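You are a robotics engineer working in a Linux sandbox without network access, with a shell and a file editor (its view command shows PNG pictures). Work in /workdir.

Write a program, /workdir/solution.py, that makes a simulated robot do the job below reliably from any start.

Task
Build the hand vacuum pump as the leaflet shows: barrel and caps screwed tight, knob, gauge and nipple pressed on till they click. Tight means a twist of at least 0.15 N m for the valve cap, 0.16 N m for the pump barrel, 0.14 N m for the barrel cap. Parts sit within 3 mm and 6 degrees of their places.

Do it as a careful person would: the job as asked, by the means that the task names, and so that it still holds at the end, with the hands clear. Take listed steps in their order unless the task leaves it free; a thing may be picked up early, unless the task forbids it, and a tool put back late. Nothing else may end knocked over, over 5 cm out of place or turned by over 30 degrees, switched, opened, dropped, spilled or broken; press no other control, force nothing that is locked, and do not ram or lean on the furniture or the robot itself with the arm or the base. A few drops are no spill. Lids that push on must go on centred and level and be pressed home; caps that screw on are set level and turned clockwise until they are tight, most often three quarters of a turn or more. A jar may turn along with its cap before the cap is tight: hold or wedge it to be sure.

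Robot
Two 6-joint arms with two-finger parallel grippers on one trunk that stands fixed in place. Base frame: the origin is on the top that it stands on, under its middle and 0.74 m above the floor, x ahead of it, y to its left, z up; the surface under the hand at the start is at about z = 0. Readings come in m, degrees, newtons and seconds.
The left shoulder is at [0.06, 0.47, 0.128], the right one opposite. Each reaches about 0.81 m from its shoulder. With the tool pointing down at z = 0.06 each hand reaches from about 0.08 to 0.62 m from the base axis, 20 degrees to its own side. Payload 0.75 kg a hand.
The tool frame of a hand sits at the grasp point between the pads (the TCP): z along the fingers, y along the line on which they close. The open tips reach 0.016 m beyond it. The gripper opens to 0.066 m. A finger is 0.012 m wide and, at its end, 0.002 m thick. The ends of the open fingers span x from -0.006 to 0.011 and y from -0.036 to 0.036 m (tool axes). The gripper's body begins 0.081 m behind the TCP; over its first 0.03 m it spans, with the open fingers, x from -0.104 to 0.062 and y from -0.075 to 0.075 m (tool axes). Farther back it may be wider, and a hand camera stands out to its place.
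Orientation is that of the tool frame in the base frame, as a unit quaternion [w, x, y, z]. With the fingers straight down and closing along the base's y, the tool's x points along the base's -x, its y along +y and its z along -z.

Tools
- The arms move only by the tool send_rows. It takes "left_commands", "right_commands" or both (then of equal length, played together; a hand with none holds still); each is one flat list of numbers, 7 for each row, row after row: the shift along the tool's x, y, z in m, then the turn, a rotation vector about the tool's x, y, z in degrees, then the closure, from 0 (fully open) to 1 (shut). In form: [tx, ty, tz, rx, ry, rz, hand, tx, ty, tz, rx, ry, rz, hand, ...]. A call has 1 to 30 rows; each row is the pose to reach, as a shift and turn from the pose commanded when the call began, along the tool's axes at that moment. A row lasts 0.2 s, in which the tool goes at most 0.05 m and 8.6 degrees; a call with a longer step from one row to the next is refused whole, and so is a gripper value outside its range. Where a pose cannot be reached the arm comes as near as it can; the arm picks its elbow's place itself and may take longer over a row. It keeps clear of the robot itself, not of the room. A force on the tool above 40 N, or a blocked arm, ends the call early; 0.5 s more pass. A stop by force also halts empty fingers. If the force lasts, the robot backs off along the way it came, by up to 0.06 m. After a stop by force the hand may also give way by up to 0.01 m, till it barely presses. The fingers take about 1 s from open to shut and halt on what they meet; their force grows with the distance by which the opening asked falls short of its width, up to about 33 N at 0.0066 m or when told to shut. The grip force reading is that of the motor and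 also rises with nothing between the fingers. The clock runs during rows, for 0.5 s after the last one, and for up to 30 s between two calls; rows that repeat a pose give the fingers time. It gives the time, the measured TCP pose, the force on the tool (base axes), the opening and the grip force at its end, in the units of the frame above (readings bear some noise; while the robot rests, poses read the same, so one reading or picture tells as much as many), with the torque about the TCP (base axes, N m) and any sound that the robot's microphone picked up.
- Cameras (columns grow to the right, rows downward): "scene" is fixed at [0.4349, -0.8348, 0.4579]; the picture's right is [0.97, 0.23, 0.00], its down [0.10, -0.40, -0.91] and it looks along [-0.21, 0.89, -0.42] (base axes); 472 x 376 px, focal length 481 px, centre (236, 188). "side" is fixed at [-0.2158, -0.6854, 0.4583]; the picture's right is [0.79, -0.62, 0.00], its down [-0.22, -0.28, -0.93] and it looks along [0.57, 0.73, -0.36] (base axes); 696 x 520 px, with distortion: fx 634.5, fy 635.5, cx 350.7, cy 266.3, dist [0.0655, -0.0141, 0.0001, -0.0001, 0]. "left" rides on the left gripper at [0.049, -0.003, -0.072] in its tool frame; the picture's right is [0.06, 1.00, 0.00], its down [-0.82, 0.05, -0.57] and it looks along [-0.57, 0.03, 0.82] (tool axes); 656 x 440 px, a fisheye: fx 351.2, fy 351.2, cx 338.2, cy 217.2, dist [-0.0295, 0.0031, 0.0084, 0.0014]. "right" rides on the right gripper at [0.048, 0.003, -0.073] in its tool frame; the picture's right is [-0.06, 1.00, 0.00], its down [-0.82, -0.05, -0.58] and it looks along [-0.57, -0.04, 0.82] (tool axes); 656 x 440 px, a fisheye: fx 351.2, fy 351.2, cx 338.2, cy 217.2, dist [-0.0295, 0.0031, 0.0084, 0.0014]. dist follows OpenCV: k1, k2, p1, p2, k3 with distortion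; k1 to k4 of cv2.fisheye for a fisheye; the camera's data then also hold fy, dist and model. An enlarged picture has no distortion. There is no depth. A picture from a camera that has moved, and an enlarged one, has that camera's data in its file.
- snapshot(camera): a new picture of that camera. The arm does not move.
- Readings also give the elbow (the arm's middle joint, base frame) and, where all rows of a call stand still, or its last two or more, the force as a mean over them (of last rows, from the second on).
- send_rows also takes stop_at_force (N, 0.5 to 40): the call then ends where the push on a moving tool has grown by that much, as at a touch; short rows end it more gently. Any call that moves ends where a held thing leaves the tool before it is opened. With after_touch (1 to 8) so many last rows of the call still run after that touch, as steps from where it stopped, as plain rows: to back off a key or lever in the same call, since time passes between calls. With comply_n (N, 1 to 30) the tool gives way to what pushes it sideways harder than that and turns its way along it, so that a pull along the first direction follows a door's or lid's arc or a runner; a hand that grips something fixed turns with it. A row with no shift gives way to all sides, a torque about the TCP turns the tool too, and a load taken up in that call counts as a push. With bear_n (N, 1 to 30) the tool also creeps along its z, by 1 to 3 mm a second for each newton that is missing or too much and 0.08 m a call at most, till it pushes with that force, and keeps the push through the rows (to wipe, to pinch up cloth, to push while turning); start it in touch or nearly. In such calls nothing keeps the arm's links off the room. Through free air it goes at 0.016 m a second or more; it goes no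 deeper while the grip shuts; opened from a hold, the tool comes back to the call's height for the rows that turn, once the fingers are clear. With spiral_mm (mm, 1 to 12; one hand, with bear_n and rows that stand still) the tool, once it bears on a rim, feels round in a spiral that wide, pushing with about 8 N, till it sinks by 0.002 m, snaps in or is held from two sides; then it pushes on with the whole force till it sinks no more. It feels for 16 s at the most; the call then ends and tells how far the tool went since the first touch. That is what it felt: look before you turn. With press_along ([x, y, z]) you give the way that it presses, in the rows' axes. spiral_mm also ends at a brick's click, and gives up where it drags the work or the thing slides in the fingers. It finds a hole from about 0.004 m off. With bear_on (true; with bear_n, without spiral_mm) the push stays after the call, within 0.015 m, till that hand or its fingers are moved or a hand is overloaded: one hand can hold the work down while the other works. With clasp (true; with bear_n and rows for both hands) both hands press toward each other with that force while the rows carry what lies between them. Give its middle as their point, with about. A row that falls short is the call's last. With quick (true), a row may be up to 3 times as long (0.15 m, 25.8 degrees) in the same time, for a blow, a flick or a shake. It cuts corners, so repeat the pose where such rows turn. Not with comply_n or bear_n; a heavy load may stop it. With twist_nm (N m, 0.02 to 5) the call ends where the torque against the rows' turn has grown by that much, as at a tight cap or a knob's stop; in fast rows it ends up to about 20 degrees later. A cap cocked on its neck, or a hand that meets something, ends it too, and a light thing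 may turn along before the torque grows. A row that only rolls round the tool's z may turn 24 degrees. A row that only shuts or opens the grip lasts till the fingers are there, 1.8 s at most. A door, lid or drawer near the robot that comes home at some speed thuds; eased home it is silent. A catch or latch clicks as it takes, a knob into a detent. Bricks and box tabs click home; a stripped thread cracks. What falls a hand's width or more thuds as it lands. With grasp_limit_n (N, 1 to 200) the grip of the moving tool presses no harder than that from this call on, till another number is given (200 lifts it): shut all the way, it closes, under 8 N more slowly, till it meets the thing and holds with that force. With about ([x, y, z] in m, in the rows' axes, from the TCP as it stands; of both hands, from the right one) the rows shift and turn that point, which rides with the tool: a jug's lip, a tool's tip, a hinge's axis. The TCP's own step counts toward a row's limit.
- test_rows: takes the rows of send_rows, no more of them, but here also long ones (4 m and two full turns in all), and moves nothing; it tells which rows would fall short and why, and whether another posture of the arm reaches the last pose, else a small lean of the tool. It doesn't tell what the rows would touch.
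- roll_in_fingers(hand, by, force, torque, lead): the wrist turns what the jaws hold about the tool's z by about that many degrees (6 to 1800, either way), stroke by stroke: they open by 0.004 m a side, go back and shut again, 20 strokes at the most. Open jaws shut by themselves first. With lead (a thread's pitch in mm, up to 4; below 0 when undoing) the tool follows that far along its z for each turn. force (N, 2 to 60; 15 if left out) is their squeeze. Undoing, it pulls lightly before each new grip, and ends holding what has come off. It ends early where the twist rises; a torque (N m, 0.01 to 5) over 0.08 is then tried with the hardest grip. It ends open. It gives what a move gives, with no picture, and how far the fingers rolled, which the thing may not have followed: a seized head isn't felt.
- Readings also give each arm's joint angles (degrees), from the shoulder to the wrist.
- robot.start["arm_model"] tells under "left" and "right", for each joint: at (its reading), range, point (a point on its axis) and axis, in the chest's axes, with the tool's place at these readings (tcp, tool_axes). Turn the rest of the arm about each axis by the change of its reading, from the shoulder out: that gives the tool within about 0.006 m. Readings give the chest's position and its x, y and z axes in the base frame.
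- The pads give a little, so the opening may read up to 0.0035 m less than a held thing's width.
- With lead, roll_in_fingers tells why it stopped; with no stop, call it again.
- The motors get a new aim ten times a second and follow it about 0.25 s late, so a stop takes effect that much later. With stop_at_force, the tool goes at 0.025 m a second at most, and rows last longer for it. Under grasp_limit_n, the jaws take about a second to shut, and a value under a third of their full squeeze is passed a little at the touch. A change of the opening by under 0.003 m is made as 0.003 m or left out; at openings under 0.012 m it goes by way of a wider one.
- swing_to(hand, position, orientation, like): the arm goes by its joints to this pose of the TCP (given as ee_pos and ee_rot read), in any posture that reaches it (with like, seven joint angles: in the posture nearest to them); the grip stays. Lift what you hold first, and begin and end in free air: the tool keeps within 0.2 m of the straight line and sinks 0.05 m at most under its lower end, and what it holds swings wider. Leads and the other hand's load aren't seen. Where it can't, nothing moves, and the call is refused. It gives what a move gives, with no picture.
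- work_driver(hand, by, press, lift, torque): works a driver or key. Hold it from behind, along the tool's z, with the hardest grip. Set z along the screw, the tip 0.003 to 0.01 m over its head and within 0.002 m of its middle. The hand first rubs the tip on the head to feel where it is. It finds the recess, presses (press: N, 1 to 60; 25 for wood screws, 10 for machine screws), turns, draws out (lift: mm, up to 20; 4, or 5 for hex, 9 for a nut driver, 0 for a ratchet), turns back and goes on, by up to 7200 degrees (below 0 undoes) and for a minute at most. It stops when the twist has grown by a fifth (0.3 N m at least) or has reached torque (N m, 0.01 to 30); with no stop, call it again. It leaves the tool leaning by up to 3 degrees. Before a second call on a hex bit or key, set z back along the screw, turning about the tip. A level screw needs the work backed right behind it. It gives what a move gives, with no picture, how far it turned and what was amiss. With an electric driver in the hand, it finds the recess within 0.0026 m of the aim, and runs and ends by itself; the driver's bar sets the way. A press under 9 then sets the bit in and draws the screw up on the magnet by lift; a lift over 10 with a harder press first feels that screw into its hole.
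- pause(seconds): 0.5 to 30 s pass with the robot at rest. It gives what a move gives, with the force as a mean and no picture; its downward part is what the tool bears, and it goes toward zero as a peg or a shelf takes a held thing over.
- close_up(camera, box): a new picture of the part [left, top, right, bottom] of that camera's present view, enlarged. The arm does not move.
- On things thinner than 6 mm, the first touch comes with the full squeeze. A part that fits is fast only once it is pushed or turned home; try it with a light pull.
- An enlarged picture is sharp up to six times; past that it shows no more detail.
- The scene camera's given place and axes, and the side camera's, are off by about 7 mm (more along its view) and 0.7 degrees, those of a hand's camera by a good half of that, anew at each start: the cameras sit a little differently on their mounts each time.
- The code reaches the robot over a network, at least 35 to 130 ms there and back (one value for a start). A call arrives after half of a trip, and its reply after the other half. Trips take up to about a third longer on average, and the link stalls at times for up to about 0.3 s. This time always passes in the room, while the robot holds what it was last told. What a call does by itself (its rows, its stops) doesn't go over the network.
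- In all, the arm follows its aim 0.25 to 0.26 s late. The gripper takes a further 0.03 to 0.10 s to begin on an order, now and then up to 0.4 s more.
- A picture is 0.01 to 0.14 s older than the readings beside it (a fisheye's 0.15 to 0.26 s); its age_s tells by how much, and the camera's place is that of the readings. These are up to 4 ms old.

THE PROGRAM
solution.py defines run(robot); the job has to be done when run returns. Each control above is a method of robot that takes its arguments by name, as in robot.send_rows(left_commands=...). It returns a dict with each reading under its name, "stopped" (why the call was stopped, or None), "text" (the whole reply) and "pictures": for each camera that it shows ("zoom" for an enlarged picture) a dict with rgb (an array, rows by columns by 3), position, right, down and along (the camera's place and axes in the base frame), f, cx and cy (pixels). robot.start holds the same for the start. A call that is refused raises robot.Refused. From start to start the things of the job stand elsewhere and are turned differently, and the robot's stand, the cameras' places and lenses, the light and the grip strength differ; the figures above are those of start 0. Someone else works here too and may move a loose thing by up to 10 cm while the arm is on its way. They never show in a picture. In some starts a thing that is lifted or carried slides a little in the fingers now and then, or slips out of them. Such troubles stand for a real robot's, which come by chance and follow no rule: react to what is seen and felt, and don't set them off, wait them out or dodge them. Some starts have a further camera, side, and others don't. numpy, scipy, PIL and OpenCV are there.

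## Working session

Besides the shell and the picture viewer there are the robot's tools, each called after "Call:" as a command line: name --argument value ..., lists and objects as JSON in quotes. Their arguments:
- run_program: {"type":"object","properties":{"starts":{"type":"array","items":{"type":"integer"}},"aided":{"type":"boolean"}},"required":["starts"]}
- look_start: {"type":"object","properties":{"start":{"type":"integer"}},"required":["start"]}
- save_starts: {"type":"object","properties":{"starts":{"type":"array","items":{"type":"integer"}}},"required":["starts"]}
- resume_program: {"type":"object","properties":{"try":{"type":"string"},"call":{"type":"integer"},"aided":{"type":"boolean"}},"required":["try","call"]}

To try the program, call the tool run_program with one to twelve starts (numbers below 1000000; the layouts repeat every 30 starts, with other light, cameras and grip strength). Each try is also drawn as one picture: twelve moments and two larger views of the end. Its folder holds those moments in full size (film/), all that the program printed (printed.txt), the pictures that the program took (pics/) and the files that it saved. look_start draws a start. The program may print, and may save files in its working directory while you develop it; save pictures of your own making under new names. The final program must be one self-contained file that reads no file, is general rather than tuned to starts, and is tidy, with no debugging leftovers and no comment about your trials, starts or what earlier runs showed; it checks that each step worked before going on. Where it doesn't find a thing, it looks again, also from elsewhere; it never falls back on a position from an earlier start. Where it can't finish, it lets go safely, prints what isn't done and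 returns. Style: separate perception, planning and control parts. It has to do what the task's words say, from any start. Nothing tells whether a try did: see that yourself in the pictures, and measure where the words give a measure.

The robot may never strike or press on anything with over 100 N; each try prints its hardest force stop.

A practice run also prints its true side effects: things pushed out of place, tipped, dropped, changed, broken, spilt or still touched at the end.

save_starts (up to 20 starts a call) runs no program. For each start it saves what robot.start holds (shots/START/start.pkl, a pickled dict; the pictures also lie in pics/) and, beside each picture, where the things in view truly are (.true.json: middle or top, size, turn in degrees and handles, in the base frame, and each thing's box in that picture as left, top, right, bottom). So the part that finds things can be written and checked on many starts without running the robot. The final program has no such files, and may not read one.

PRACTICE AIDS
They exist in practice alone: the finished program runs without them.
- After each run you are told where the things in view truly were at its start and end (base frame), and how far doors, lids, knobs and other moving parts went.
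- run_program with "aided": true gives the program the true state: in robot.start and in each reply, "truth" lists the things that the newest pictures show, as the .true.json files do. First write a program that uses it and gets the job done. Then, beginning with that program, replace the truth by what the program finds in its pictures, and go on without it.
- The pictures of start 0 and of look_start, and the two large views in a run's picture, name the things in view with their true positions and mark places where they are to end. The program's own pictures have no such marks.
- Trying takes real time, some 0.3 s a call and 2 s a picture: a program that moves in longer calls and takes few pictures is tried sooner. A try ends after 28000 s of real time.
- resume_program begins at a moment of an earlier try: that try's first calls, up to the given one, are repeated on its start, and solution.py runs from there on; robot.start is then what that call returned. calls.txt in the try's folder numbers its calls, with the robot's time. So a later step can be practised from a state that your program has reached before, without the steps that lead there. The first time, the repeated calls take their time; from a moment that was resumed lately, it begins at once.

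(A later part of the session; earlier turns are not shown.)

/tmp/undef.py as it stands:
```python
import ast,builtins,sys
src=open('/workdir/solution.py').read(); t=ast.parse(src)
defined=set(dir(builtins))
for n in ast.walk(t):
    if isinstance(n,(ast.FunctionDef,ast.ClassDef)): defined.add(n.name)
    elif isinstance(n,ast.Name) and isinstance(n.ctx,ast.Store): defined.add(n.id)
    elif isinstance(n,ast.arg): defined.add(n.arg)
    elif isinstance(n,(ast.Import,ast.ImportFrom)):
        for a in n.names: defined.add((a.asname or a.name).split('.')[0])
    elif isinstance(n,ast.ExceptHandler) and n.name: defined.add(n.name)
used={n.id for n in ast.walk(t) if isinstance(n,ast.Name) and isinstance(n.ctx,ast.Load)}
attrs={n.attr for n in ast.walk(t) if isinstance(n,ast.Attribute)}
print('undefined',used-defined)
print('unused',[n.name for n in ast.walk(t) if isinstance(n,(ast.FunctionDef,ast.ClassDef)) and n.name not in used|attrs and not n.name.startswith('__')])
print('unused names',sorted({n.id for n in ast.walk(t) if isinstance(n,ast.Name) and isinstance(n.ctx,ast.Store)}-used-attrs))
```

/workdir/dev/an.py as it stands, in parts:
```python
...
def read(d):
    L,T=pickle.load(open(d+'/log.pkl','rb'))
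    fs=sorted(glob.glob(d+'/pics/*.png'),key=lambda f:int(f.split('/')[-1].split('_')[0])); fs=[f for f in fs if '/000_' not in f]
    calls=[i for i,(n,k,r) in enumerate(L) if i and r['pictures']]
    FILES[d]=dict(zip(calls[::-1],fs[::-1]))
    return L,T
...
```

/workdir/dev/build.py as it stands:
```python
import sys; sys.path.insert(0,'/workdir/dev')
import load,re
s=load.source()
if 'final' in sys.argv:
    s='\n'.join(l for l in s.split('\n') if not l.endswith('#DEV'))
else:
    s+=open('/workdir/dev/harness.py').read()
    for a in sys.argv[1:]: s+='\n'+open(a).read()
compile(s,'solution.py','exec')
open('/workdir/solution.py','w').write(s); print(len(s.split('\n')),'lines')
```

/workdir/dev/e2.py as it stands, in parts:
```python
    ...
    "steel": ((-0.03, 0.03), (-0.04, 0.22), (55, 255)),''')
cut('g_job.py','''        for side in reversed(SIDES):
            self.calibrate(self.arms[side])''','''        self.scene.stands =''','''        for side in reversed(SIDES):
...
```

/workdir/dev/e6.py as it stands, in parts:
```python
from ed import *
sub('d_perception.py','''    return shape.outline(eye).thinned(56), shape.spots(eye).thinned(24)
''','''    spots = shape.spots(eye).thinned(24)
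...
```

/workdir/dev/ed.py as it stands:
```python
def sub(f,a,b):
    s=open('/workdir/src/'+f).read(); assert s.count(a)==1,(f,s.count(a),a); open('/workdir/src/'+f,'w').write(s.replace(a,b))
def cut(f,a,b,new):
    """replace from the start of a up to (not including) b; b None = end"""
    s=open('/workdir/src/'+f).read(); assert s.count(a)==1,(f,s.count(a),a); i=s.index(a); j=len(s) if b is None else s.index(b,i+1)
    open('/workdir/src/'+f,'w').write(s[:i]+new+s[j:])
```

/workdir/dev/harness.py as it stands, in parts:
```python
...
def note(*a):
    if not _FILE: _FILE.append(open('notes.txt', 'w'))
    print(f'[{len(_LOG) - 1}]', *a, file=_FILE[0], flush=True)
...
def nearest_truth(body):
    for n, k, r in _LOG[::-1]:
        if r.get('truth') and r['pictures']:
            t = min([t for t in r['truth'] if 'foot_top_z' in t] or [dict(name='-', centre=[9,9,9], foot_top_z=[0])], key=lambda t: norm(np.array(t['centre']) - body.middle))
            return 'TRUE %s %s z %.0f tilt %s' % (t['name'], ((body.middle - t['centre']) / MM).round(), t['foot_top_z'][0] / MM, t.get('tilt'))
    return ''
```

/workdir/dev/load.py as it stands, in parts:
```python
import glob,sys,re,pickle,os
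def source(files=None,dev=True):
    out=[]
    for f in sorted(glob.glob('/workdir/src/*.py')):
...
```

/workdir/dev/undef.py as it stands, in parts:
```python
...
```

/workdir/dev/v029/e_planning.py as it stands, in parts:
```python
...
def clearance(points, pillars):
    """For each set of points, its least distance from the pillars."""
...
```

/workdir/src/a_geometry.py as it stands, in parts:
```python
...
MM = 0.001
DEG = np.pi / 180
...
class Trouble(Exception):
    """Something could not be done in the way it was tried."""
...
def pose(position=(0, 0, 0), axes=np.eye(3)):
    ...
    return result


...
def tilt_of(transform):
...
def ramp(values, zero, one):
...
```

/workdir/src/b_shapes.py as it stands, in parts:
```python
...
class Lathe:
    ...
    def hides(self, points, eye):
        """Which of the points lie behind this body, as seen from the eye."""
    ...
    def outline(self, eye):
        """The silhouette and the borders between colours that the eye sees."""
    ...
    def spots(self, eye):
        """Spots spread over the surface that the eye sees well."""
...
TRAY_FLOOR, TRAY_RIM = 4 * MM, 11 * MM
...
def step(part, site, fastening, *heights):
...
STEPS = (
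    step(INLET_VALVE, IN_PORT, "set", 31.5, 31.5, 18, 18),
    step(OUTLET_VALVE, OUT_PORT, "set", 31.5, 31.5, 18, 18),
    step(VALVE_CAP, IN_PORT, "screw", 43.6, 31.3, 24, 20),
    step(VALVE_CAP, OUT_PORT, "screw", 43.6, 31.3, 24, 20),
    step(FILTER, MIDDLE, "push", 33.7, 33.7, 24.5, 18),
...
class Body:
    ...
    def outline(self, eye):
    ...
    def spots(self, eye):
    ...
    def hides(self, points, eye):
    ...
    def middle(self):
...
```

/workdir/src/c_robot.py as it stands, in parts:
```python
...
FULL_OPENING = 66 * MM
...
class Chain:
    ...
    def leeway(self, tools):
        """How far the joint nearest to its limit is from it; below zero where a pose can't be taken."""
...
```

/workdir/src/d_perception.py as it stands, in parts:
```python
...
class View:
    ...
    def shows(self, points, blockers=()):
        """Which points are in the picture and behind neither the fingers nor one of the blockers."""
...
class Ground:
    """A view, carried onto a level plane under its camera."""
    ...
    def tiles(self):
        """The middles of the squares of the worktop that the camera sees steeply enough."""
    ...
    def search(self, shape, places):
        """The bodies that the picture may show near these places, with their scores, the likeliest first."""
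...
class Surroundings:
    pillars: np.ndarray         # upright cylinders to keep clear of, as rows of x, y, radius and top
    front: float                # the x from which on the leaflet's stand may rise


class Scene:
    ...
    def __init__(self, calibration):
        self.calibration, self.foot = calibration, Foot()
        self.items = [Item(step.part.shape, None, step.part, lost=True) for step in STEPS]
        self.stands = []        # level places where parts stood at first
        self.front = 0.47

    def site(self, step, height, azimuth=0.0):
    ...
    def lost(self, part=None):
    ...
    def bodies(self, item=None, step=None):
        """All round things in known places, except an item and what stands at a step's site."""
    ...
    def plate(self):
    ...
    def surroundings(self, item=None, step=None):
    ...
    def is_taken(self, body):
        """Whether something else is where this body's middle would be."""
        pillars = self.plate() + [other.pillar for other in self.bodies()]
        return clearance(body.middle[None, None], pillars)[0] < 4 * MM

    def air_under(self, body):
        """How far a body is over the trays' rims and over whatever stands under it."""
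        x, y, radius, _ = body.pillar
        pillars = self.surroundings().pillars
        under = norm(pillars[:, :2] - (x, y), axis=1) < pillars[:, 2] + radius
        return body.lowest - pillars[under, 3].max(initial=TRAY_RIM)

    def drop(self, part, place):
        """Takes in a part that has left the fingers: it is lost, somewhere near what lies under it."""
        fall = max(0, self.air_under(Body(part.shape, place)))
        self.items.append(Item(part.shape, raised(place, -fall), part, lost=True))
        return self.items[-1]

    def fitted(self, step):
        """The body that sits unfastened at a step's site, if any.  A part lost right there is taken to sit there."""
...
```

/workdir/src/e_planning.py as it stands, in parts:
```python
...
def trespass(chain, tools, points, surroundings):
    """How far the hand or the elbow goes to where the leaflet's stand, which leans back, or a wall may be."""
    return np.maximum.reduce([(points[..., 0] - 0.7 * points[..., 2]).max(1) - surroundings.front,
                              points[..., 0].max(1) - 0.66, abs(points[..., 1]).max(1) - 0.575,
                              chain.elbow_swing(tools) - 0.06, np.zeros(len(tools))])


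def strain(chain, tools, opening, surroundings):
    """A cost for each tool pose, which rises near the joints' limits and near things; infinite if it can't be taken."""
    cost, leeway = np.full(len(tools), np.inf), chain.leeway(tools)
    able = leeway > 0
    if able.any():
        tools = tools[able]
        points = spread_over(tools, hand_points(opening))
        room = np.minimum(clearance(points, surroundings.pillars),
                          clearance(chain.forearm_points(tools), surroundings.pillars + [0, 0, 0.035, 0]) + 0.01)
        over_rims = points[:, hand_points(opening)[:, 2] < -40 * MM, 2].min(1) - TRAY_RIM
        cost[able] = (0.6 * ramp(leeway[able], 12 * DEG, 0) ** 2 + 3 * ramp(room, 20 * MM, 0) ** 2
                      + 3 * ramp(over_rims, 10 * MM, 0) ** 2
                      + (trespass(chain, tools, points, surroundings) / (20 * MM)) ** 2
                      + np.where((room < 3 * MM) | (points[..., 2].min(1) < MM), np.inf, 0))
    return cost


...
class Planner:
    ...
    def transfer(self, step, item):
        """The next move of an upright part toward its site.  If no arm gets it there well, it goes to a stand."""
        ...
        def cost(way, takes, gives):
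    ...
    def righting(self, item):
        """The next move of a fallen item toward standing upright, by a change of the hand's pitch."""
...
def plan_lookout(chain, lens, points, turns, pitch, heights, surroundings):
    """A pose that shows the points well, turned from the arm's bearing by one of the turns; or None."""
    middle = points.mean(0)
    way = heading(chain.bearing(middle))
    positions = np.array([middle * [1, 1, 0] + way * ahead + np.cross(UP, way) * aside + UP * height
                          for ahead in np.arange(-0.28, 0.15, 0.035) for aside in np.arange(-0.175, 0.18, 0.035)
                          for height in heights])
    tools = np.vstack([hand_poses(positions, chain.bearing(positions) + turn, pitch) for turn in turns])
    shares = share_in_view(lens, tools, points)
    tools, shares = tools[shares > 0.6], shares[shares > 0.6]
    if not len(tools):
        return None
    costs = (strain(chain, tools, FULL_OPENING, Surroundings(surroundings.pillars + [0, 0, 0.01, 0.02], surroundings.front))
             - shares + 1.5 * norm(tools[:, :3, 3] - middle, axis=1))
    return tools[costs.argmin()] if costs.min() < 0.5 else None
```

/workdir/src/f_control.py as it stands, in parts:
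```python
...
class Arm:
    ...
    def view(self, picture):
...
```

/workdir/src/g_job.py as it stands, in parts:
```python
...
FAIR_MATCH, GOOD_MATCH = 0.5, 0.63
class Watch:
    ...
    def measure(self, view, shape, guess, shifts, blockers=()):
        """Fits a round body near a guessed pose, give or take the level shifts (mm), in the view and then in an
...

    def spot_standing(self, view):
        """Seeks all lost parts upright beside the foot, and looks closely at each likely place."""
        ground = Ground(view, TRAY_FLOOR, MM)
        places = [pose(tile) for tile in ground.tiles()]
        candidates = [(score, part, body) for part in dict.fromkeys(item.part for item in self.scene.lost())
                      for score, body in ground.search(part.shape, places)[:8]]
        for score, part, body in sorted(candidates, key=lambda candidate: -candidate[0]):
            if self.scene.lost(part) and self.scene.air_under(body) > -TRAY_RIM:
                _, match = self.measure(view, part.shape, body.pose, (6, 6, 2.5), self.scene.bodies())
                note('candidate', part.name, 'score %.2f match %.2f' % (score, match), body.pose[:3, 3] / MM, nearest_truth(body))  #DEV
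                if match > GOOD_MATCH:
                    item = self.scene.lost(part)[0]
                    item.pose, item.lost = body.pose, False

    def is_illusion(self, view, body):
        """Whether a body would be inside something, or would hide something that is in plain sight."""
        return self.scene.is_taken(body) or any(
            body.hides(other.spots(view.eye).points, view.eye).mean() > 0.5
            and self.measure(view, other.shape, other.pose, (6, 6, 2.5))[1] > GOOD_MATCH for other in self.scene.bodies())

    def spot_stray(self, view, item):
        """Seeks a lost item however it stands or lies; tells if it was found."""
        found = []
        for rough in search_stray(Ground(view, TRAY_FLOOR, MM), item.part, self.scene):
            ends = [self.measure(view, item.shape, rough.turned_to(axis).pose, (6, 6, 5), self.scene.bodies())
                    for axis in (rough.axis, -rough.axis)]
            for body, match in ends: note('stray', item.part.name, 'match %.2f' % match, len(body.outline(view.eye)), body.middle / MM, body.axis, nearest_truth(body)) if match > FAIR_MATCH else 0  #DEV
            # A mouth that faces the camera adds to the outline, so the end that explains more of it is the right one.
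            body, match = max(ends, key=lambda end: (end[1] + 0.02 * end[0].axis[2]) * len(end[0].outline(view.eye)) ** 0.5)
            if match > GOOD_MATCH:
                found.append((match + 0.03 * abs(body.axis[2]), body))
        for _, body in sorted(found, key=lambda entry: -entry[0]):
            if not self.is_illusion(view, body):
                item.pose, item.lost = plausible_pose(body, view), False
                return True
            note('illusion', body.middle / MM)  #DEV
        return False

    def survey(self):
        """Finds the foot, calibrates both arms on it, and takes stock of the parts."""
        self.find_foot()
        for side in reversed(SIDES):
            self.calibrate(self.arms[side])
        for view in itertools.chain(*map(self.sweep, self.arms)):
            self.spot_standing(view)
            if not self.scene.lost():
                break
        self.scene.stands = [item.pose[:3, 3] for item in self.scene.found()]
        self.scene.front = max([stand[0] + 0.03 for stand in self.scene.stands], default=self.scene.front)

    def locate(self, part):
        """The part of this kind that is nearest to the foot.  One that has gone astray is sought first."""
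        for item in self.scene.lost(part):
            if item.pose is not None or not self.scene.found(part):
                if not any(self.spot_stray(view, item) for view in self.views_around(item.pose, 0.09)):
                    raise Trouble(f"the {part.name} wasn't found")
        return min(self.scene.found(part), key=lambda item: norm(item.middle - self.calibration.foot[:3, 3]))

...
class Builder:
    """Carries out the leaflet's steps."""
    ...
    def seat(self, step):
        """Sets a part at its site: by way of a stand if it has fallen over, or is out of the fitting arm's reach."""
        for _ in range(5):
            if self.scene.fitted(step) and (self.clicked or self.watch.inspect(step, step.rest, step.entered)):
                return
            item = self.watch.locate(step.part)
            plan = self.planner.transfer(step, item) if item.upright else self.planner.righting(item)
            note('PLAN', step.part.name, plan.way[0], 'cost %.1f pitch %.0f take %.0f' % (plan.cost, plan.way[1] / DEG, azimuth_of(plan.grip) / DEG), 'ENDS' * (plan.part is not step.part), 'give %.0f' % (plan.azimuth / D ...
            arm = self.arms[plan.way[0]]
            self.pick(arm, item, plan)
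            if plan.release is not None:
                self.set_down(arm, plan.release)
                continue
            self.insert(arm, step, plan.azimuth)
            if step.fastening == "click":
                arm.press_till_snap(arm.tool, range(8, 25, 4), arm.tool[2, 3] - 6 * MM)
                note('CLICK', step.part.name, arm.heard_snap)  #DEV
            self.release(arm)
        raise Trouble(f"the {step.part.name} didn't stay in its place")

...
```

View /workdir/start0/pics/000_side.png

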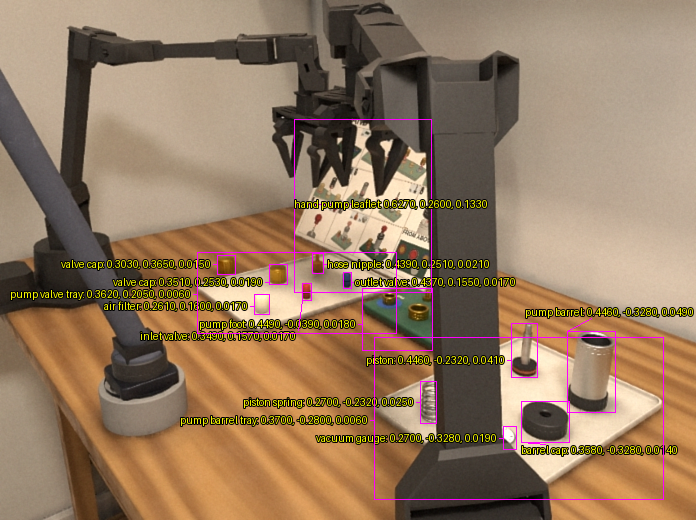

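```bash
cd /workdir; grep -l "foot had moved" runs/03*/notes.txt runs/02[5-9]*/notes.txt 2>/dev/null; grep -h "wasn't where" runs/03[2-5]*/notes.txt | sed 's/^\[[0-9]*\] //' | sort | uniq -c; cd dev; cat > e7.py <<'EOF'
from ed import *
sub('d_perception.py','''    front: float                # the x from which on the leaflet's stand may rise

''','''    front: float                # the x that the hands had better stay short of; the leaflet's stand rises beyond it

    def beyond_front(self, points):
        """How far points are beyond the front, which leans back as the leaflet does."""
        return points[..., 0] - 0.7 * points[..., 2] - self.front

    def behind_leaflet(self, points):
        return (self.beyond_front(points) > 50 * MM) & (points[..., 1] > -0.08)

''')
sub('d_perception.py','''        self.front = 0.47
''','''        self.front = 0.44
''')
sub('d_perception.py','''        pillars = self.plate() + [other.pillar for other in self.bodies()]
        return clearance(body.middle[None, None], pillars)[0] < 4 * MM
''','''        pillars = self.plate() + [other.pillar for other in self.bodies()]
        return clearance(body.middle[None, None], pillars)[0] < 4 * MM or self.surroundings().behind_leaflet(body.middle)

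    def take_stock(self, sightings):
        """Takes in the best of the sightings of standing parts, each given as its merit, the part and its body."""
        for _, part, body in sorted(sightings, key=lambda sighting: -sighting[0]):
            if self.lost(part) and self.air_under(body) > -TRAY_RIM:
                item = self.lost(part)[0]
                item.pose, item.lost = body.pose, False
        if len(self.found()) < len(self.items) / 2:
            raise Trouble("the parts weren't found")
        self.front = sorted(item.middle[0] for item in self.found())[-2] + 0.03
        for item in self.found():
            if self.surroundings().behind_leaflet(item.middle):
                item.pose, item.lost = None, True
        self.stands = [item.pose[:3, 3] for item in self.found()]
''')
sub('e_planning.py','''    return np.maximum.reduce([(points[..., 0] - 0.7 * points[..., 2]).max(1) - surroundings.front,
''','''    return np.maximum.reduce([surroundings.beyond_front(points).max(1),
''')
sub('e_planning.py','''    """How far the hand or the elbow goes to where the leaflet's stand, which leans back, or a wall may be."""
''','''    """How far the hand or the elbow goes to where the leaflet's stand or a wall may be."""
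''')
sub('e_planning.py','''        cost[able] = (0.6 * ramp(leeway[able], 12 * DEG, 0) ** 2 + 3 * ramp(room, 20 * MM, 0) ** 2
                      + 3 * ramp(over_rims, 10 * MM, 0) ** 2
                      + (trespass(chain, tools, points, surroundings) / (20 * MM)) ** 2
                      + np.where((room < 3 * MM) | (points[..., 2].min(1) < MM), np.inf, 0))
''','''        collides = (room < 3 * MM) | (points[..., 2].min(1) < MM) | surroundings.behind_leaflet(points).any(1)
        cost[able] = (0.6 * ramp(leeway[able], 12 * DEG, 0) ** 2 + 3 * ramp(room, 20 * MM, 0) ** 2
                      + 3 * ramp(over_rims, 10 * MM, 0) ** 2
                      + (trespass(chain, tools, points, surroundings) / (20 * MM)) ** 2 + np.where(collides, np.inf, 0))
''')
sub('e_planning.py','''    costs = (strain(chain, tools, FULL_OPENING, Surroundings(surroundings.pillars + [0, 0, 0.01, 0.02], surroundings.front))
             - shares + 1.5 * norm(tools[:, :3, 3] - middle, axis=1))
''','''    widened = replace(surroundings, pillars=surroundings.pillars + [0, 0, 0.01, 0.02])
    costs = strain(chain, tools, FULL_OPENING, widened) - shares + 1.5 * norm(tools[:, :3, 3] - middle, axis=1)
''')
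cut('g_job.py','    def spot_standing(self, view):','    def spot_stray(self, view, item):','''    def spot_standing(self, view):
        """Sightings of upright parts beside the foot: their merits, by the view and a close look, parts and bodies."""
        ground = Ground(view, TRAY_FLOOR, MM)
        places = [pose(tile) for tile in ground.tiles()]
        for part, count in collections.Counter(step.part for step in STEPS).items():
            found = [entry for entry in ground.search(part.shape, places) if self.scene.air_under(entry[1]) > -TRAY_RIM]
            for score, body in found[:count + 1]:
                measured, match = self.measure(view, part.shape, body.pose, (6, 6, 2.5))
                note('candidate', part.name, 'score %.2f match %.2f' % (score, match), body.pose[:3, 3] / MM, nearest_truth(body), 'tilt %.0f' % (tilt_of(measured.pose) / DEG))  #DEV
                if match > GOOD_MATCH:
                    yield score + match - tilt_of(measured.pose), part, body

    def is_illusion(self, view, body):
        """Whether a body would be inside something or mostly behind it, or would hide something in plain sight."""
        others = self.scene.bodies()
        return self.scene.is_taken(body) or view.shows(body.outline(view.eye).points, others).mean() < 0.5 or any(
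            body.hides(other.spots(view.eye).points, view.eye).mean() > 0.5
            and self.measure(view, other.shape, other.pose, (6, 6, 2.5))[1] > GOOD_MATCH for other in others)

''')
cut('g_job.py','''        for view in itertools.chain(*map(self.sweep, self.arms)):''','''    def locate(self, part):''','''        views = itertools.chain(*map(self.sweep, self.arms))
        self.scene.take_stock([sighting for view in views for sighting in self.spot_standing(view)])
        note('STOCK front %.3f' % self.scene.front, [(i.part.name, 'LOST' if i.lost else nearest_truth(i)[5:]) for i in self.scene.items])  #DEV

''')
sub('g_job.py','''            item = self.watch.locate(step.part)
            plan = self.planner.transfer(step, item) if item.upright else self.planner.righting(item)
''','''            item = self.watch.locate(step.part)
            try:
                plan = self.planner.transfer(step, item) if item.upright else self.planner.righting(item)
            except Trouble:
                item.lost = True        # to be measured anew
                raise
''')
EOF
PYTHONPATH=. python3 e7.py; cd ..; grep -n "def survey" -A10 src/g_job.py; python3 dev/build.py final; python3 dev/undef.py
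```

```text
      5 TROUBLE the air filter wasn't where it had been
      1 TROUBLE the hose nipple wasn't where it had been
     20 TROUBLE the inlet valve wasn't where it had been
      4 TROUBLE the outlet valve wasn't where it had been
     12 TROUBLE the piston spring wasn't where it had been
      1 TROUBLE the piston wasn't where it had been
      4 TROUBLE the pump barrel wasn't where it had been
      8 TROUBLE the valve cap wasn't where it had been
156:    def survey(self):
157-        """Finds the foot, calibrates both arms on it, and takes stock of the parts."""
158-        self.find_foot()
159-        for side in reversed(SIDES):
160-            self.calibrate(self.arms[side])
161-        views = itertools.chain(*map(self.sweep, self.arms))
162-        self.scene.take_stock([sighting for view in views for sighting in self.spot_standing(view)])
163-        note('STOCK front %.3f' % self.scene.front, [(i.part.name, 'LOST' if i.lost else nearest_truth(i)[5:]) for i in self.scene.items])  #DEV
164-
165-    def locate(self, part):
166-        """The part of this kind that is nearest to the foot.  One that has gone astray is sought first."""
2059 lines
undefined set()
unused ['run']
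unused names ['_']
```

```bash
cd /workdir; cat > dev/only_survey.py <<'EOF'
Builder.assemble = lambda *a: None
EOF
python3 dev/build.py dev/only_survey.py
```

```text
2145 lines
```

Call:
run_program --starts '[144,146,149,150,104,113,134,136]' --aided true

```text
start 144: the program ran to its end; ended at 196 s after 177 calls; force stops 0; side effects: none; picture: runs/036_start144/film.png
truly, at the start (base frame, m): pump foot middle [0.401, -0.051, 0.018], turned -88.0 degrees; air filter middle [0.22, 0.192, 0.017], turned -90.0 degrees; inlet valve middle [0.308, 0.192, 0.017], turned -90.0 degrees; outlet valve middle [0.396, 0.192, 0.017], turned -90.0 degrees; piston spring middle [0.212, -0.239, 0.025], turned -89.0 degrees; piston middle [0.388, -0.237, 0.041], turned -89.0 degrees; valve cap middle [0.225, 0.243, 0.019], turned 60.0 degrees; valve cap middle [0.308, 0.288, 0.019], turned -90.0 degrees; pump barrel middle [0.389, -0.333, 0.049], turned -89.0 degrees; barrel cap middle [0.301, -0.334, 0.014], turned -89.0 degrees; pump knob middle [0.3, -0.238, 0.021], turned -89.0 degrees; vacuum gauge middle [0.213, -0.335, 0.019], turned -89.0 degrees; hose nipple middle [0.396, 0.288, 0.021], turned -90.0 degrees; pump valve tray middle [0.32, 0.24, 0.006], turned -90.0 degrees; hand pump leaflet middle [0.577, 0.26, 0.133], turned -90.0 degrees; pump barrel tray middle [0.313, -0.286, 0.006], turned -89.0 degrees
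truly, at the end (base frame, m): pump foot middle [0.401, -0.051, 0.018], turned -88.0 degrees; air filter middle [0.22, 0.192, 0.017], turned -90.0 degrees; inlet valve middle [0.308, 0.192, 0.017], turned -90.0 degrees; outlet valve middle [0.396, 0.192, 0.017], turned -90.0 degrees; piston spring middle [0.212, -0.239, 0.025], turned -89.0 degrees; piston middle [0.388, -0.237, 0.041], turned -89.0 degrees; valve cap middle [0.225, 0.243, 0.019], turned 60.0 degrees; valve cap middle [0.308, 0.288, 0.019], turned -90.0 degrees; pump barrel middle [0.389, -0.333, 0.049], turned -89.0 degrees; barrel cap middle [0.301, -0.334, 0.014], turned -89.0 degrees; pump knob middle [0.3, -0.238, 0.021], turned -89.0 degrees; vacuum gauge middle [0.213, -0.335, 0.019], turned -89.0 degrees; hose nipple middle [0.396, 0.288, 0.021], turned -90.0 degrees; dishcloth middle [0.273, -0.62, 0.018], its own corners [[0.263, -0.533, 0.003], [0.205, -0.656, 0.001], [0.315, -0.716, 0.001], [0.358, -0.506, 0.001]], 29% lying open; pump barrel tray middle [0.313, -0.286, 0.006], turned -89.0 degrees; pump valve tray middle [0.32, 0.24, 0.006], turned -90.0 degrees

start 146: the program ran to its end; ended at 185 s after 168 calls; force stops 0; side effects: none; picture: runs/036_start146/film.png
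truly, at the start (base frame, m): pump foot middle [0.376, -0.064, 0.018], turned -104.0 degrees; air filter middle [0.22, 0.142, 0.017], turned -90.0 degrees; inlet valve middle [0.308, 0.142, 0.017], turned -90.0 degrees; outlet valve middle [0.396, 0.142, 0.017], turned -90.0 degrees; piston spring middle [0.22, -0.282, 0.025], turned -90.0 degrees; piston middle [0.396, -0.282, 0.041], turned -90.0 degrees; valve cap middle [0.123, 0.195, 0.015], turned 169.0 degrees; valve cap middle [0.308, 0.238, 0.019], turned -90.0 degrees; pump barrel middle [0.396, -0.378, 0.049], turned -90.0 degrees; barrel cap middle [0.308, -0.378, 0.014], turned -90.0 degrees; pump knob middle [0.308, -0.282, 0.021], turned -90.0 degrees; vacuum gauge middle [0.22, -0.378, 0.019], turned -90.0 degrees; hose nipple middle [0.396, 0.238, 0.021], turned -90.0 degrees; pump valve tray middle [0.32, 0.19, 0.006], turned -90.0 degrees; hand pump leaflet middle [0.577, 0.21, 0.133], turned -90.0 degrees; pump barrel tray middle [0.32, -0.33, 0.006], turned -90.0 degrees
truly, at the end (base frame, m): pump foot middle [0.376, -0.064, 0.018], turned -104.0 degrees; air filter middle [0.22, 0.142, 0.017], turned -90.0 degrees; inlet valve middle [0.308, 0.142, 0.017], turned -90.0 degrees; outlet valve middle [0.396, 0.142, 0.017], turned -90.0 degrees; piston spring middle [0.22, -0.282, 0.025], turned -90.0 degrees; piston middle [0.396, -0.282, 0.041], turned -90.0 degrees; valve cap middle [0.123, 0.195, 0.015], turned 169.0 degrees; valve cap middle [0.308, 0.238, 0.019], turned -90.0 degrees; pump barrel middle [0.396, -0.378, 0.049], turned -90.0 degrees; barrel cap middle [0.308, -0.378, 0.014], turned -90.0 degrees; pump knob middle [0.308, -0.282, 0.021], turned -90.0 degrees; vacuum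 gauge middle [0.22, -0.378, 0.019], turned -90.0 degrees; hose nipple middle [0.396, 0.238, 0.021], turned -90.0 degrees; pump barrel tray middle [0.32, -0.33, 0.006], turned -90.0 degrees; dishcloth middle [0.272, -0.671, 0.018], its own corners [[0.263, -0.583, 0.003], [0.205, -0.706, 0.001], [0.315, -0.766, 0.001], [0.358, -0.557, 0.001]], 29% lying open; pump valve tray middle [0.32, 0.19, 0.006], turned -90.0 degrees

start 149: the program ran to its end; ended at 204 s after 184 calls; force stops 0; side effects: none; picture: runs/036_start149/film.png
truly, at the start (base frame, m): pump foot middle [0.323, -0.003, 0.018], turned 111.0 degrees; air filter middle [0.203, 0.204, 0.017], turned -93.0 degrees; inlet valve middle [0.291, 0.198, 0.017], turned -93.0 degrees; outlet valve middle [0.379, 0.193, 0.017], turned -93.0 degrees; piston spring middle [0.22, -0.232, 0.025], turned -90.0 degrees; piston middle [0.396, -0.232, 0.041], turned -90.0 degrees; valve cap middle [0.184, 0.266, 0.019], turned -7.0 degrees; valve cap middle [0.297, 0.294, 0.019], turned -93.0 degrees; pump barrel middle [0.396, -0.328, 0.049], turned -90.0 degrees; barrel cap middle [0.308, -0.328, 0.014], turned -90.0 degrees; pump knob middle [0.308, -0.232, 0.021], turned -90.0 degrees; vacuum gauge middle [0.22, -0.328, 0.019], turned -90.0 degrees; hose nipple middle [0.385, 0.289, 0.021], turned -93.0 degrees; pump barrel tray middle [0.32, -0.28, 0.006], turned -90.0 degrees; pump valve tray middle [0.306, 0.246, 0.006], turned -93.0 degrees; hand pump leaflet middle [0.581, 0.247, 0.133], turned -91.0 degrees
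truly, at the end (base frame, m): pump foot middle [0.323, -0.003, 0.018], turned 111.0 degrees; air filter middle [0.203, 0.204, 0.017], turned -93.0 degrees; inlet valve middle [0.291, 0.198, 0.017], turned -93.0 degrees; outlet valve middle [0.379, 0.193, 0.017], turned -93.0 degrees; piston spring middle [0.22, -0.232, 0.025], turned -90.0 degrees; piston middle [0.396, -0.232, 0.041], turned -90.0 degrees; valve cap middle [0.184, 0.266, 0.019], turned -7.0 degrees; valve cap middle [0.297, 0.294, 0.019], turned -93.0 degrees; pump barrel middle [0.396, -0.328, 0.049], turned -90.0 degrees; barrel cap middle [0.308, -0.328, 0.014], turned -90.0 degrees; pump knob middle [0.308, -0.232, 0.021], turned -90.0 degrees; vacuum gauge middle [0.22, -0.328, 0.019], turned -90.0 degrees; hose nipple middle [0.385, 0.289, 0.021], turned -93.0 degrees; dishcloth middle [0.273, -0.62, 0.018], its own corners [[0.263, -0.533, 0.003], [0.205, -0.656, 0.001], [0.315, -0.716, 0.001], [0.358, -0.506, 0.001]], 29% lying open; pump barrel tray middle [0.32, -0.28, 0.006], turned -90.0 degrees; pump valve tray middle [0.306, 0.246, 0.006], turned -93.0 degrees

start 150: the program ran to its end; ended at 198 s after 173 calls; force stops 0; side effects: none; picture: runs/036_start150/film.png
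truly, at the start (base frame, m): pump foot middle [0.449, -0.039, 0.018], turned 88.0 degrees; air filter middle [0.261, 0.16, 0.017], turned -91.0 degrees; inlet valve middle [0.349, 0.157, 0.017], turned -91.0 degrees; outlet valve middle [0.437, 0.155, 0.017], turned -91.0 degrees; piston spring middle [0.27, -0.232, 0.025], turned -90.0 degrees; piston middle [0.446, -0.232, 0.041], turned -90.0 degrees; valve cap middle [0.303, 0.365, 0.015], turned 157.0 degrees; valve cap middle [0.351, 0.253, 0.019], turned -91.0 degrees; pump barrel middle [0.446, -0.328, 0.049], turned -90.0 degrees; barrel cap middle [0.358, -0.328, 0.014], turned -90.0 degrees; pump knob middle [0.358, -0.232, 0.021], turned -90.0 degrees; vacuum gauge middle [0.27, -0.328, 0.019], turned -90.0 degrees; hose nipple middle [0.439, 0.251, 0.021], turned -91.0 degrees; pump valve tray middle [0.362, 0.205, 0.006], turned -91.0 degrees; pump barrel tray middle [0.37, -0.28, 0.006], turned -90.0 degrees; hand pump leaflet middle [0.627, 0.26, 0.133], turned -90.0 degrees
truly, at the end (base frame, m): pump foot middle [0.449, -0.039, 0.018], turned 88.0 degrees; air filter middle [0.261, 0.16, 0.017], turned -91.0 degrees; inlet valve middle [0.349, 0.157, 0.017], turned -91.0 degrees; outlet valve middle [0.437, 0.155, 0.017], turned -91.0 degrees; piston spring middle [0.27, -0.232, 0.025], turned -90.0 degrees; piston middle [0.446, -0.232, 0.041], turned -90.0 degrees; valve cap middle [0.303, 0.365, 0.015], turned 157.0 degrees; valve cap middle [0.351, 0.253, 0.019], turned -91.0 degrees; pump barrel middle [0.446, -0.328, 0.049], turned -90.0 degrees; barrel cap middle [0.358, -0.328, 0.014], turned -90.0 degrees; pump knob middle [0.358, -0.232, 0.021], turned -90.0 degrees; vacuum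 gauge middle [0.27, -0.328, 0.019], turned -90.0 degrees; hose nipple middle [0.439, 0.251, 0.021], turned -91.0 degrees; dishcloth middle [0.322, -0.621, 0.018], its own corners [[0.313, -0.533, 0.003], [0.255, -0.656, 0.001], [0.365, -0.716, 0.001], [0.408, -0.507, 0.001]], 29% lying open; pump barrel tray middle [0.37, -0.28, 0.006], turned -90.0 degrees; pump valve tray middle [0.362, 0.205, 0.006], turned -91.0 degrees

start 104: the program ran to its end; ended at 197 s after 177 calls; force stops 0; side effects: none; picture: runs/036_start104/film.png
truly, at the start (base frame, m): pump foot middle [0.348, 0.085, 0.018], turned 87.0 degrees; air filter middle [0.25, 0.265, 0.017], turned -89.0 degrees; inlet valve middle [0.338, 0.266, 0.017], turned -89.0 degrees; outlet valve middle [0.426, 0.267, 0.017], turned -89.0 degrees; piston spring middle [0.27, -0.132, 0.025], turned -90.0 degrees; piston middle [0.446, -0.132, 0.041], turned -90.0 degrees; valve cap middle [0.283, 0.498, 0.015], turned 25.0 degrees; valve cap middle [0.337, 0.362, 0.019], turned -89.0 degrees; pump barrel middle [0.446, -0.228, 0.049], turned -90.0 degrees; barrel cap middle [0.358, -0.228, 0.014], turned -90.0 degrees; pump knob middle [0.358, -0.132, 0.021], turned -90.0 degrees; vacuum gauge middle [0.27, -0.228, 0.019], turned -90.0 degrees; hose nipple middle [0.425, 0.363, 0.021], turned -89.0 degrees; dishcloth middle [0.322, -0.521, 0.018], its own corners [[0.313, -0.433, 0.003], [0.255, -0.556, 0.001], [0.365, -0.616, 0.001], [0.408, -0.407, 0.001]], 29% lying open; pump valve tray middle [0.35, 0.314, 0.006], turned -89.0 degrees; pump barrel tray middle [0.37, -0.18, 0.006], turned -90.0 degrees
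truly, at the end (base frame, m): pump foot middle [0.348, 0.085, 0.018], turned 87.0 degrees; air filter middle [0.25, 0.265, 0.017], turned -89.0 degrees; inlet valve middle [0.338, 0.266, 0.017], turned -89.0 degrees; outlet valve middle [0.426, 0.267, 0.017], turned -89.0 degrees; piston spring middle [0.27, -0.132, 0.025], turned -90.0 degrees; piston middle [0.446, -0.132, 0.041], turned -90.0 degrees; valve cap middle [0.283, 0.498, 0.015], turned 25.0 degrees; valve cap middle [0.337, 0.362, 0.019], turned -89.0 degrees; pump barrel middle [0.446, -0.228, 0.049], turned -90.0 degrees; barrel cap middle [0.358, -0.228, 0.014], turned -90.0 degrees; pump knob middle [0.358, -0.132, 0.021], turned -90.0 degrees; vacuum gauge middle [0.27, -0.228, 0.019], turned -90.0 degrees; hose nipple middle [0.425, 0.363, 0.021], turned -89.0 degrees; dishcloth middle [0.322, -0.521, 0.018], its own corners [[0.313, -0.433, 0.003], [0.255, -0.556, 0.001], [0.365, -0.616, 0.001], [0.408, -0.407, 0.001]], 29% lying open; pump valve tray middle [0.35, 0.314, 0.006], turned -89.0 degrees; pump barrel tray middle [0.37, -0.18, 0.006], turned -90.0 degrees

start 113: the program ran to its end; ended at 192 s after 188 calls; force stops 0; side effects: none; picture: runs/036_start113/film.png
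truly, at the start (base frame, m): pump foot middle [0.311, -0.022, 0.018], turned -32.0 degrees; air filter middle [0.214, 0.187, 0.017], turned -86.0 degrees; inlet valve middle [0.302, 0.193, 0.017], turned -86.0 degrees; outlet valve middle [0.39, 0.199, 0.017], turned -86.0 degrees; piston spring middle [0.22, -0.232, 0.025], turned -90.0 degrees; piston middle [0.396, -0.232, 0.041], turned -90.0 degrees; valve cap middle [0.193, 0.233, 0.019], turned 110.0 degrees; valve cap middle [0.295, 0.289, 0.019], turned -86.0 degrees; pump barrel middle [0.396, -0.328, 0.049], turned -90.0 degrees; barrel cap middle [0.308, -0.328, 0.014], turned -90.0 degrees; pump knob middle [0.308, -0.232, 0.021], turned -90.0 degrees; vacuum gauge middle [0.22, -0.328, 0.019], turned -90.0 degrees; hose nipple middle [0.383, 0.295, 0.021], turned -86.0 degrees; pump valve tray middle [0.311, 0.242, 0.006], turned -86.0 degrees; pump barrel tray middle [0.32, -0.28, 0.006], turned -90.0 degrees; hand pump leaflet middle [0.577, 0.26, 0.133], turned -90.0 degrees
truly, at the end (base frame, m): pump foot middle [0.311, -0.022, 0.018], turned -32.0 degrees; air filter middle [0.214, 0.187, 0.017], turned -86.0 degrees; inlet valve middle [0.302, 0.193, 0.017], turned -86.0 degrees; outlet valve middle [0.39, 0.199, 0.017], turned -86.0 degrees; piston spring middle [0.22, -0.232, 0.025], turned -90.0 degrees; piston middle [0.396, -0.232, 0.041], turned -90.0 degrees; valve cap middle [0.193, 0.233, 0.019], turned 110.0 degrees; valve cap middle [0.295, 0.289, 0.019], turned -86.0 degrees; pump barrel middle [0.396, -0.328, 0.049], turned -90.0 degrees; barrel cap middle [0.308, -0.328, 0.014], turned -90.0 degrees; pump knob middle [0.308, -0.232, 0.021], turned -90.0 degrees; vacuum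 gauge middle [0.22, -0.328, 0.019], turned -90.0 degrees; hose nipple middle [0.383, 0.295, 0.021], turned -86.0 degrees; dishcloth middle [0.273, -0.62, 0.018], its own corners [[0.263, -0.533, 0.003], [0.205, -0.656, 0.001], [0.315, -0.716, 0.001], [0.358, -0.506, 0.001]], 29% lying open; pump barrel tray middle [0.32, -0.28, 0.006], turned -90.0 degrees; pump valve tray middle [0.311, 0.242, 0.006], turned -86.0 degrees

start 134: the program ran to its end; ended at 195 s after 172 calls; force stops 0; side effects: none; picture: runs/036_start134/film.png
truly, at the start (base frame, m): pump foot middle [0.348, 0.085, 0.018], turned 87.0 degrees; air filter middle [0.25, 0.265, 0.017], turned -89.0 degrees; inlet valve middle [0.338, 0.266, 0.017], turned -89.0 degrees; outlet valve middle [0.426, 0.267, 0.017], turned -89.0 degrees; piston spring middle [0.27, -0.132, 0.025], turned -90.0 degrees; piston middle [0.446, -0.132, 0.041], turned -90.0 degrees; valve cap middle [0.283, 0.498, 0.015], turned 25.0 degrees; valve cap middle [0.337, 0.362, 0.019], turned -89.0 degrees; pump barrel middle [0.446, -0.228, 0.049], turned -90.0 degrees; barrel cap middle [0.358, -0.228, 0.014], turned -90.0 degrees; pump knob middle [0.358, -0.132, 0.021], turned -90.0 degrees; vacuum gauge middle [0.27, -0.228, 0.019], turned -90.0 degrees; hose nipple middle [0.425, 0.363, 0.021], turned -89.0 degrees; dishcloth middle [0.322, -0.521, 0.018], its own corners [[0.313, -0.433, 0.003], [0.255, -0.556, 0.001], [0.365, -0.616, 0.001], [0.408, -0.407, 0.001]], 29% lying open; pump valve tray middle [0.35, 0.314, 0.006], turned -89.0 degrees; hand pump leaflet middle [0.625, 0.372, 0.133], turned -89.0 degrees
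truly, at the end (base frame, m): pump foot middle [0.348, 0.085, 0.018], turned 87.0 degrees; air filter middle [0.25, 0.265, 0.017], turned -89.0 degrees; inlet valve middle [0.338, 0.266, 0.017], turned -89.0 degrees; outlet valve middle [0.426, 0.267, 0.017], turned -89.0 degrees; piston spring middle [0.27, -0.132, 0.025], turned -90.0 degrees; piston middle [0.446, -0.132, 0.041], turned -90.0 degrees; valve cap middle [0.283, 0.498, 0.015], turned 25.0 degrees; valve cap middle [0.337, 0.362, 0.019], turned -89.0 degrees; pump barrel middle [0.446, -0.228, 0.049], turned -90.0 degrees; barrel cap middle [0.358, -0.228, 0.014], turned -90.0 degrees; pump knob middle [0.358, -0.132, 0.021], turned -90.0 degrees; vacuum gauge middle [0.27, -0.228, 0.019], turned -90.0 degrees; hose nipple middle [0.425, 0.363, 0.021], turned -89.0 degrees; dishcloth middle [0.322, -0.521, 0.018], its own corners [[0.313, -0.433, 0.003], [0.255, -0.556, 0.001], [0.365, -0.616, 0.001], [0.408, -0.407, 0.001]], 29% lying open; pump valve tray middle [0.35, 0.314, 0.006], turned -89.0 degrees; pump barrel tray middle [0.37, -0.18, 0.006], turned -90.0 degrees

start 136: the program ran to its end; ended at 194 s after 166 calls; force stops 0; side effects: none; picture: runs/036_start136/film.png
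truly, at the start (base frame, m): pump foot middle [0.346, 0.08, 0.018], turned -89.0 degrees; air filter middle [0.27, 0.292, 0.017], turned -90.0 degrees; inlet valve middle [0.358, 0.292, 0.017], turned -90.0 degrees; outlet valve middle [0.446, 0.292, 0.017], turned -90.0 degrees; piston spring middle [0.27, -0.132, 0.025], turned -90.0 degrees; piston middle [0.446, -0.132, 0.041], turned -90.0 degrees; valve cap middle [0.309, 0.372, 0.019], turned -19.0 degrees; valve cap middle [0.358, 0.388, 0.019], turned -90.0 degrees; pump barrel middle [0.446, -0.228, 0.049], turned -90.0 degrees; barrel cap middle [0.358, -0.228, 0.014], turned -90.0 degrees; pump knob middle [0.358, -0.132, 0.021], turned -90.0 degrees; vacuum gauge middle [0.27, -0.228, 0.019], turned -90.0 degrees; hose nipple middle [0.446, 0.388, 0.021], turned -90.0 degrees; dishcloth middle [0.322, -0.521, 0.018], its own corners [[0.313, -0.433, 0.003], [0.255, -0.556, 0.001], [0.365, -0.616, 0.001], [0.408, -0.407, 0.001]], 29% lying open; pump valve tray middle [0.37, 0.34, 0.006], turned -90.0 degrees; pump barrel tray middle [0.37, -0.18, 0.006], turned -90.0 degrees
truly, at the end (base frame, m): pump foot middle [0.346, 0.08, 0.018], turned -89.0 degrees; air filter middle [0.27, 0.292, 0.017], turned -90.0 degrees; inlet valve middle [0.358, 0.292, 0.017], turned -90.0 degrees; outlet valve middle [0.446, 0.292, 0.017], turned -90.0 degrees; piston spring middle [0.27, -0.132, 0.025], turned -90.0 degrees; piston middle [0.446, -0.132, 0.041], turned -90.0 degrees; valve cap middle [0.309, 0.372, 0.019], turned -19.0 degrees; valve cap middle [0.358, 0.388, 0.019], turned -90.0 degrees; pump barrel middle [0.446, -0.228, 0.049], turned -90.0 degrees; barrel cap middle [0.358, -0.228, 0.014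], turned -90.0 degrees; pump knob middle [0.358, -0.132, 0.021], turned -90.0 degrees; vacuum gauge middle [0.27, -0.228, 0.019], turned -90.0 degrees; hose nipple middle [0.446, 0.388, 0.021], turned -90.0 degrees; dishcloth middle [0.322, -0.521, 0.018], its own corners [[0.313, -0.433, 0.003], [0.255, -0.556, 0.001], [0.365, -0.616, 0.001], [0.408, -0.407, 0.001]], 29% lying open; pump valve tray middle [0.37, 0.34, 0.006], turned -90.0 degrees; pump barrel tray middle [0.37, -0.18, 0.006], turned -90.0 degrees
```

```bash
cd /workdir; cat > dev/st.py <<'EOF'
import glob,re,sys,numpy as np
for d in sorted(glob.glob('/workdir/runs/%03d_start*/notes.txt'%int(sys.argv[1]))):
    n=open(d).read(); l=[x for x in n.split('\n') if 'STOCK' in x]
    if not l: print(d,'no stock'); continue
    l=l[-1]; bad=[]; worst=0
    for name,t in re.findall(r"\('(.*?)', '(.*?)'\)",l):
        e=np.array(re.findall(r'-?\d+\.',t)[:3],float)
        if not t.startswith(name): bad.append((name,t))
        else: worst=max(worst,np.linalg.norm(e[:2]))
    c=re.findall(r'candidate (.*) score (\S+) match (\S+) \[.*?\] TRUE (.*?) \[(.*?)\].* tilt (\d+)\n',n)
    best={}; false=0
    for nm,s,m,tn,e,t in c:
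        q=float(s)+float(m)-np.radians(float(t)); e=np.array(re.findall(r'-?\d+\.',e),float)
        if float(m)<0.63: continue
        if nm==tn and np.linalg.norm(e[:2])<30: best[nm]=max(best.get(nm,0),q)
        else: false=max(false,q)
    w=min(best,key=best.get)
    print(d.split('/')[-2],re.search(r'front \S+',l)[0],'worst %.0f'%worst,'closeups',len(c),'weakest %s %.2f false %.2f'%(w,best[w],false),bad,'nolook',n.count('no lookout'),re.findall(r'END.*',n))
EOF
python3 dev/st.py 36
```

```text
036_start104 front 0.473 worst 9 closeups 101 weakest air filter 1.52 false 0.98 [] nolook 0 ['END real 518 s, cpu 66 s, sim 197.0']
036_start113 front 0.421 worst 6 closeups 113 weakest air filter 1.52 false 1.24 [('vacuum gauge', 'LOST')] nolook 0 ['END real 519 s, cpu 68 s, sim 192.4']
036_start134 front 0.474 worst 9 closeups 96 weakest pump barrel 1.54 false 1.27 [] nolook 0 ['END real 477 s, cpu 62 s, sim 194.5']
036_start136 front 0.476 worst 6 closeups 92 weakest air filter 1.44 false 1.27 [] nolook 0 ['END real 491 s, cpu 60 s, sim 194.0']
036_start144 front 0.426 worst 6 closeups 102 weakest pump barrel 1.65 false 0.00 [] nolook 0 ['END real 503 s, cpu 65 s, sim 195.6']
036_start146 front 0.427 worst 8 closeups 94 weakest vacuum gauge 1.54 false 1.04 [] nolook 0 ['END real 482 s, cpu 62 s, sim 185.1']
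036_start149 front 0.432 worst 8 closeups 110 weakest hose nipple 1.63 false 1.02 [] nolook 0 ['END real 519 s, cpu 67 s, sim 203.5']
036_start150 front 0.479 worst 6 closeups 98 weakest air filter 1.62 false 1.24 [] nolook 0 ['END real 502 s, cpu 63 s, sim 197.9']
```

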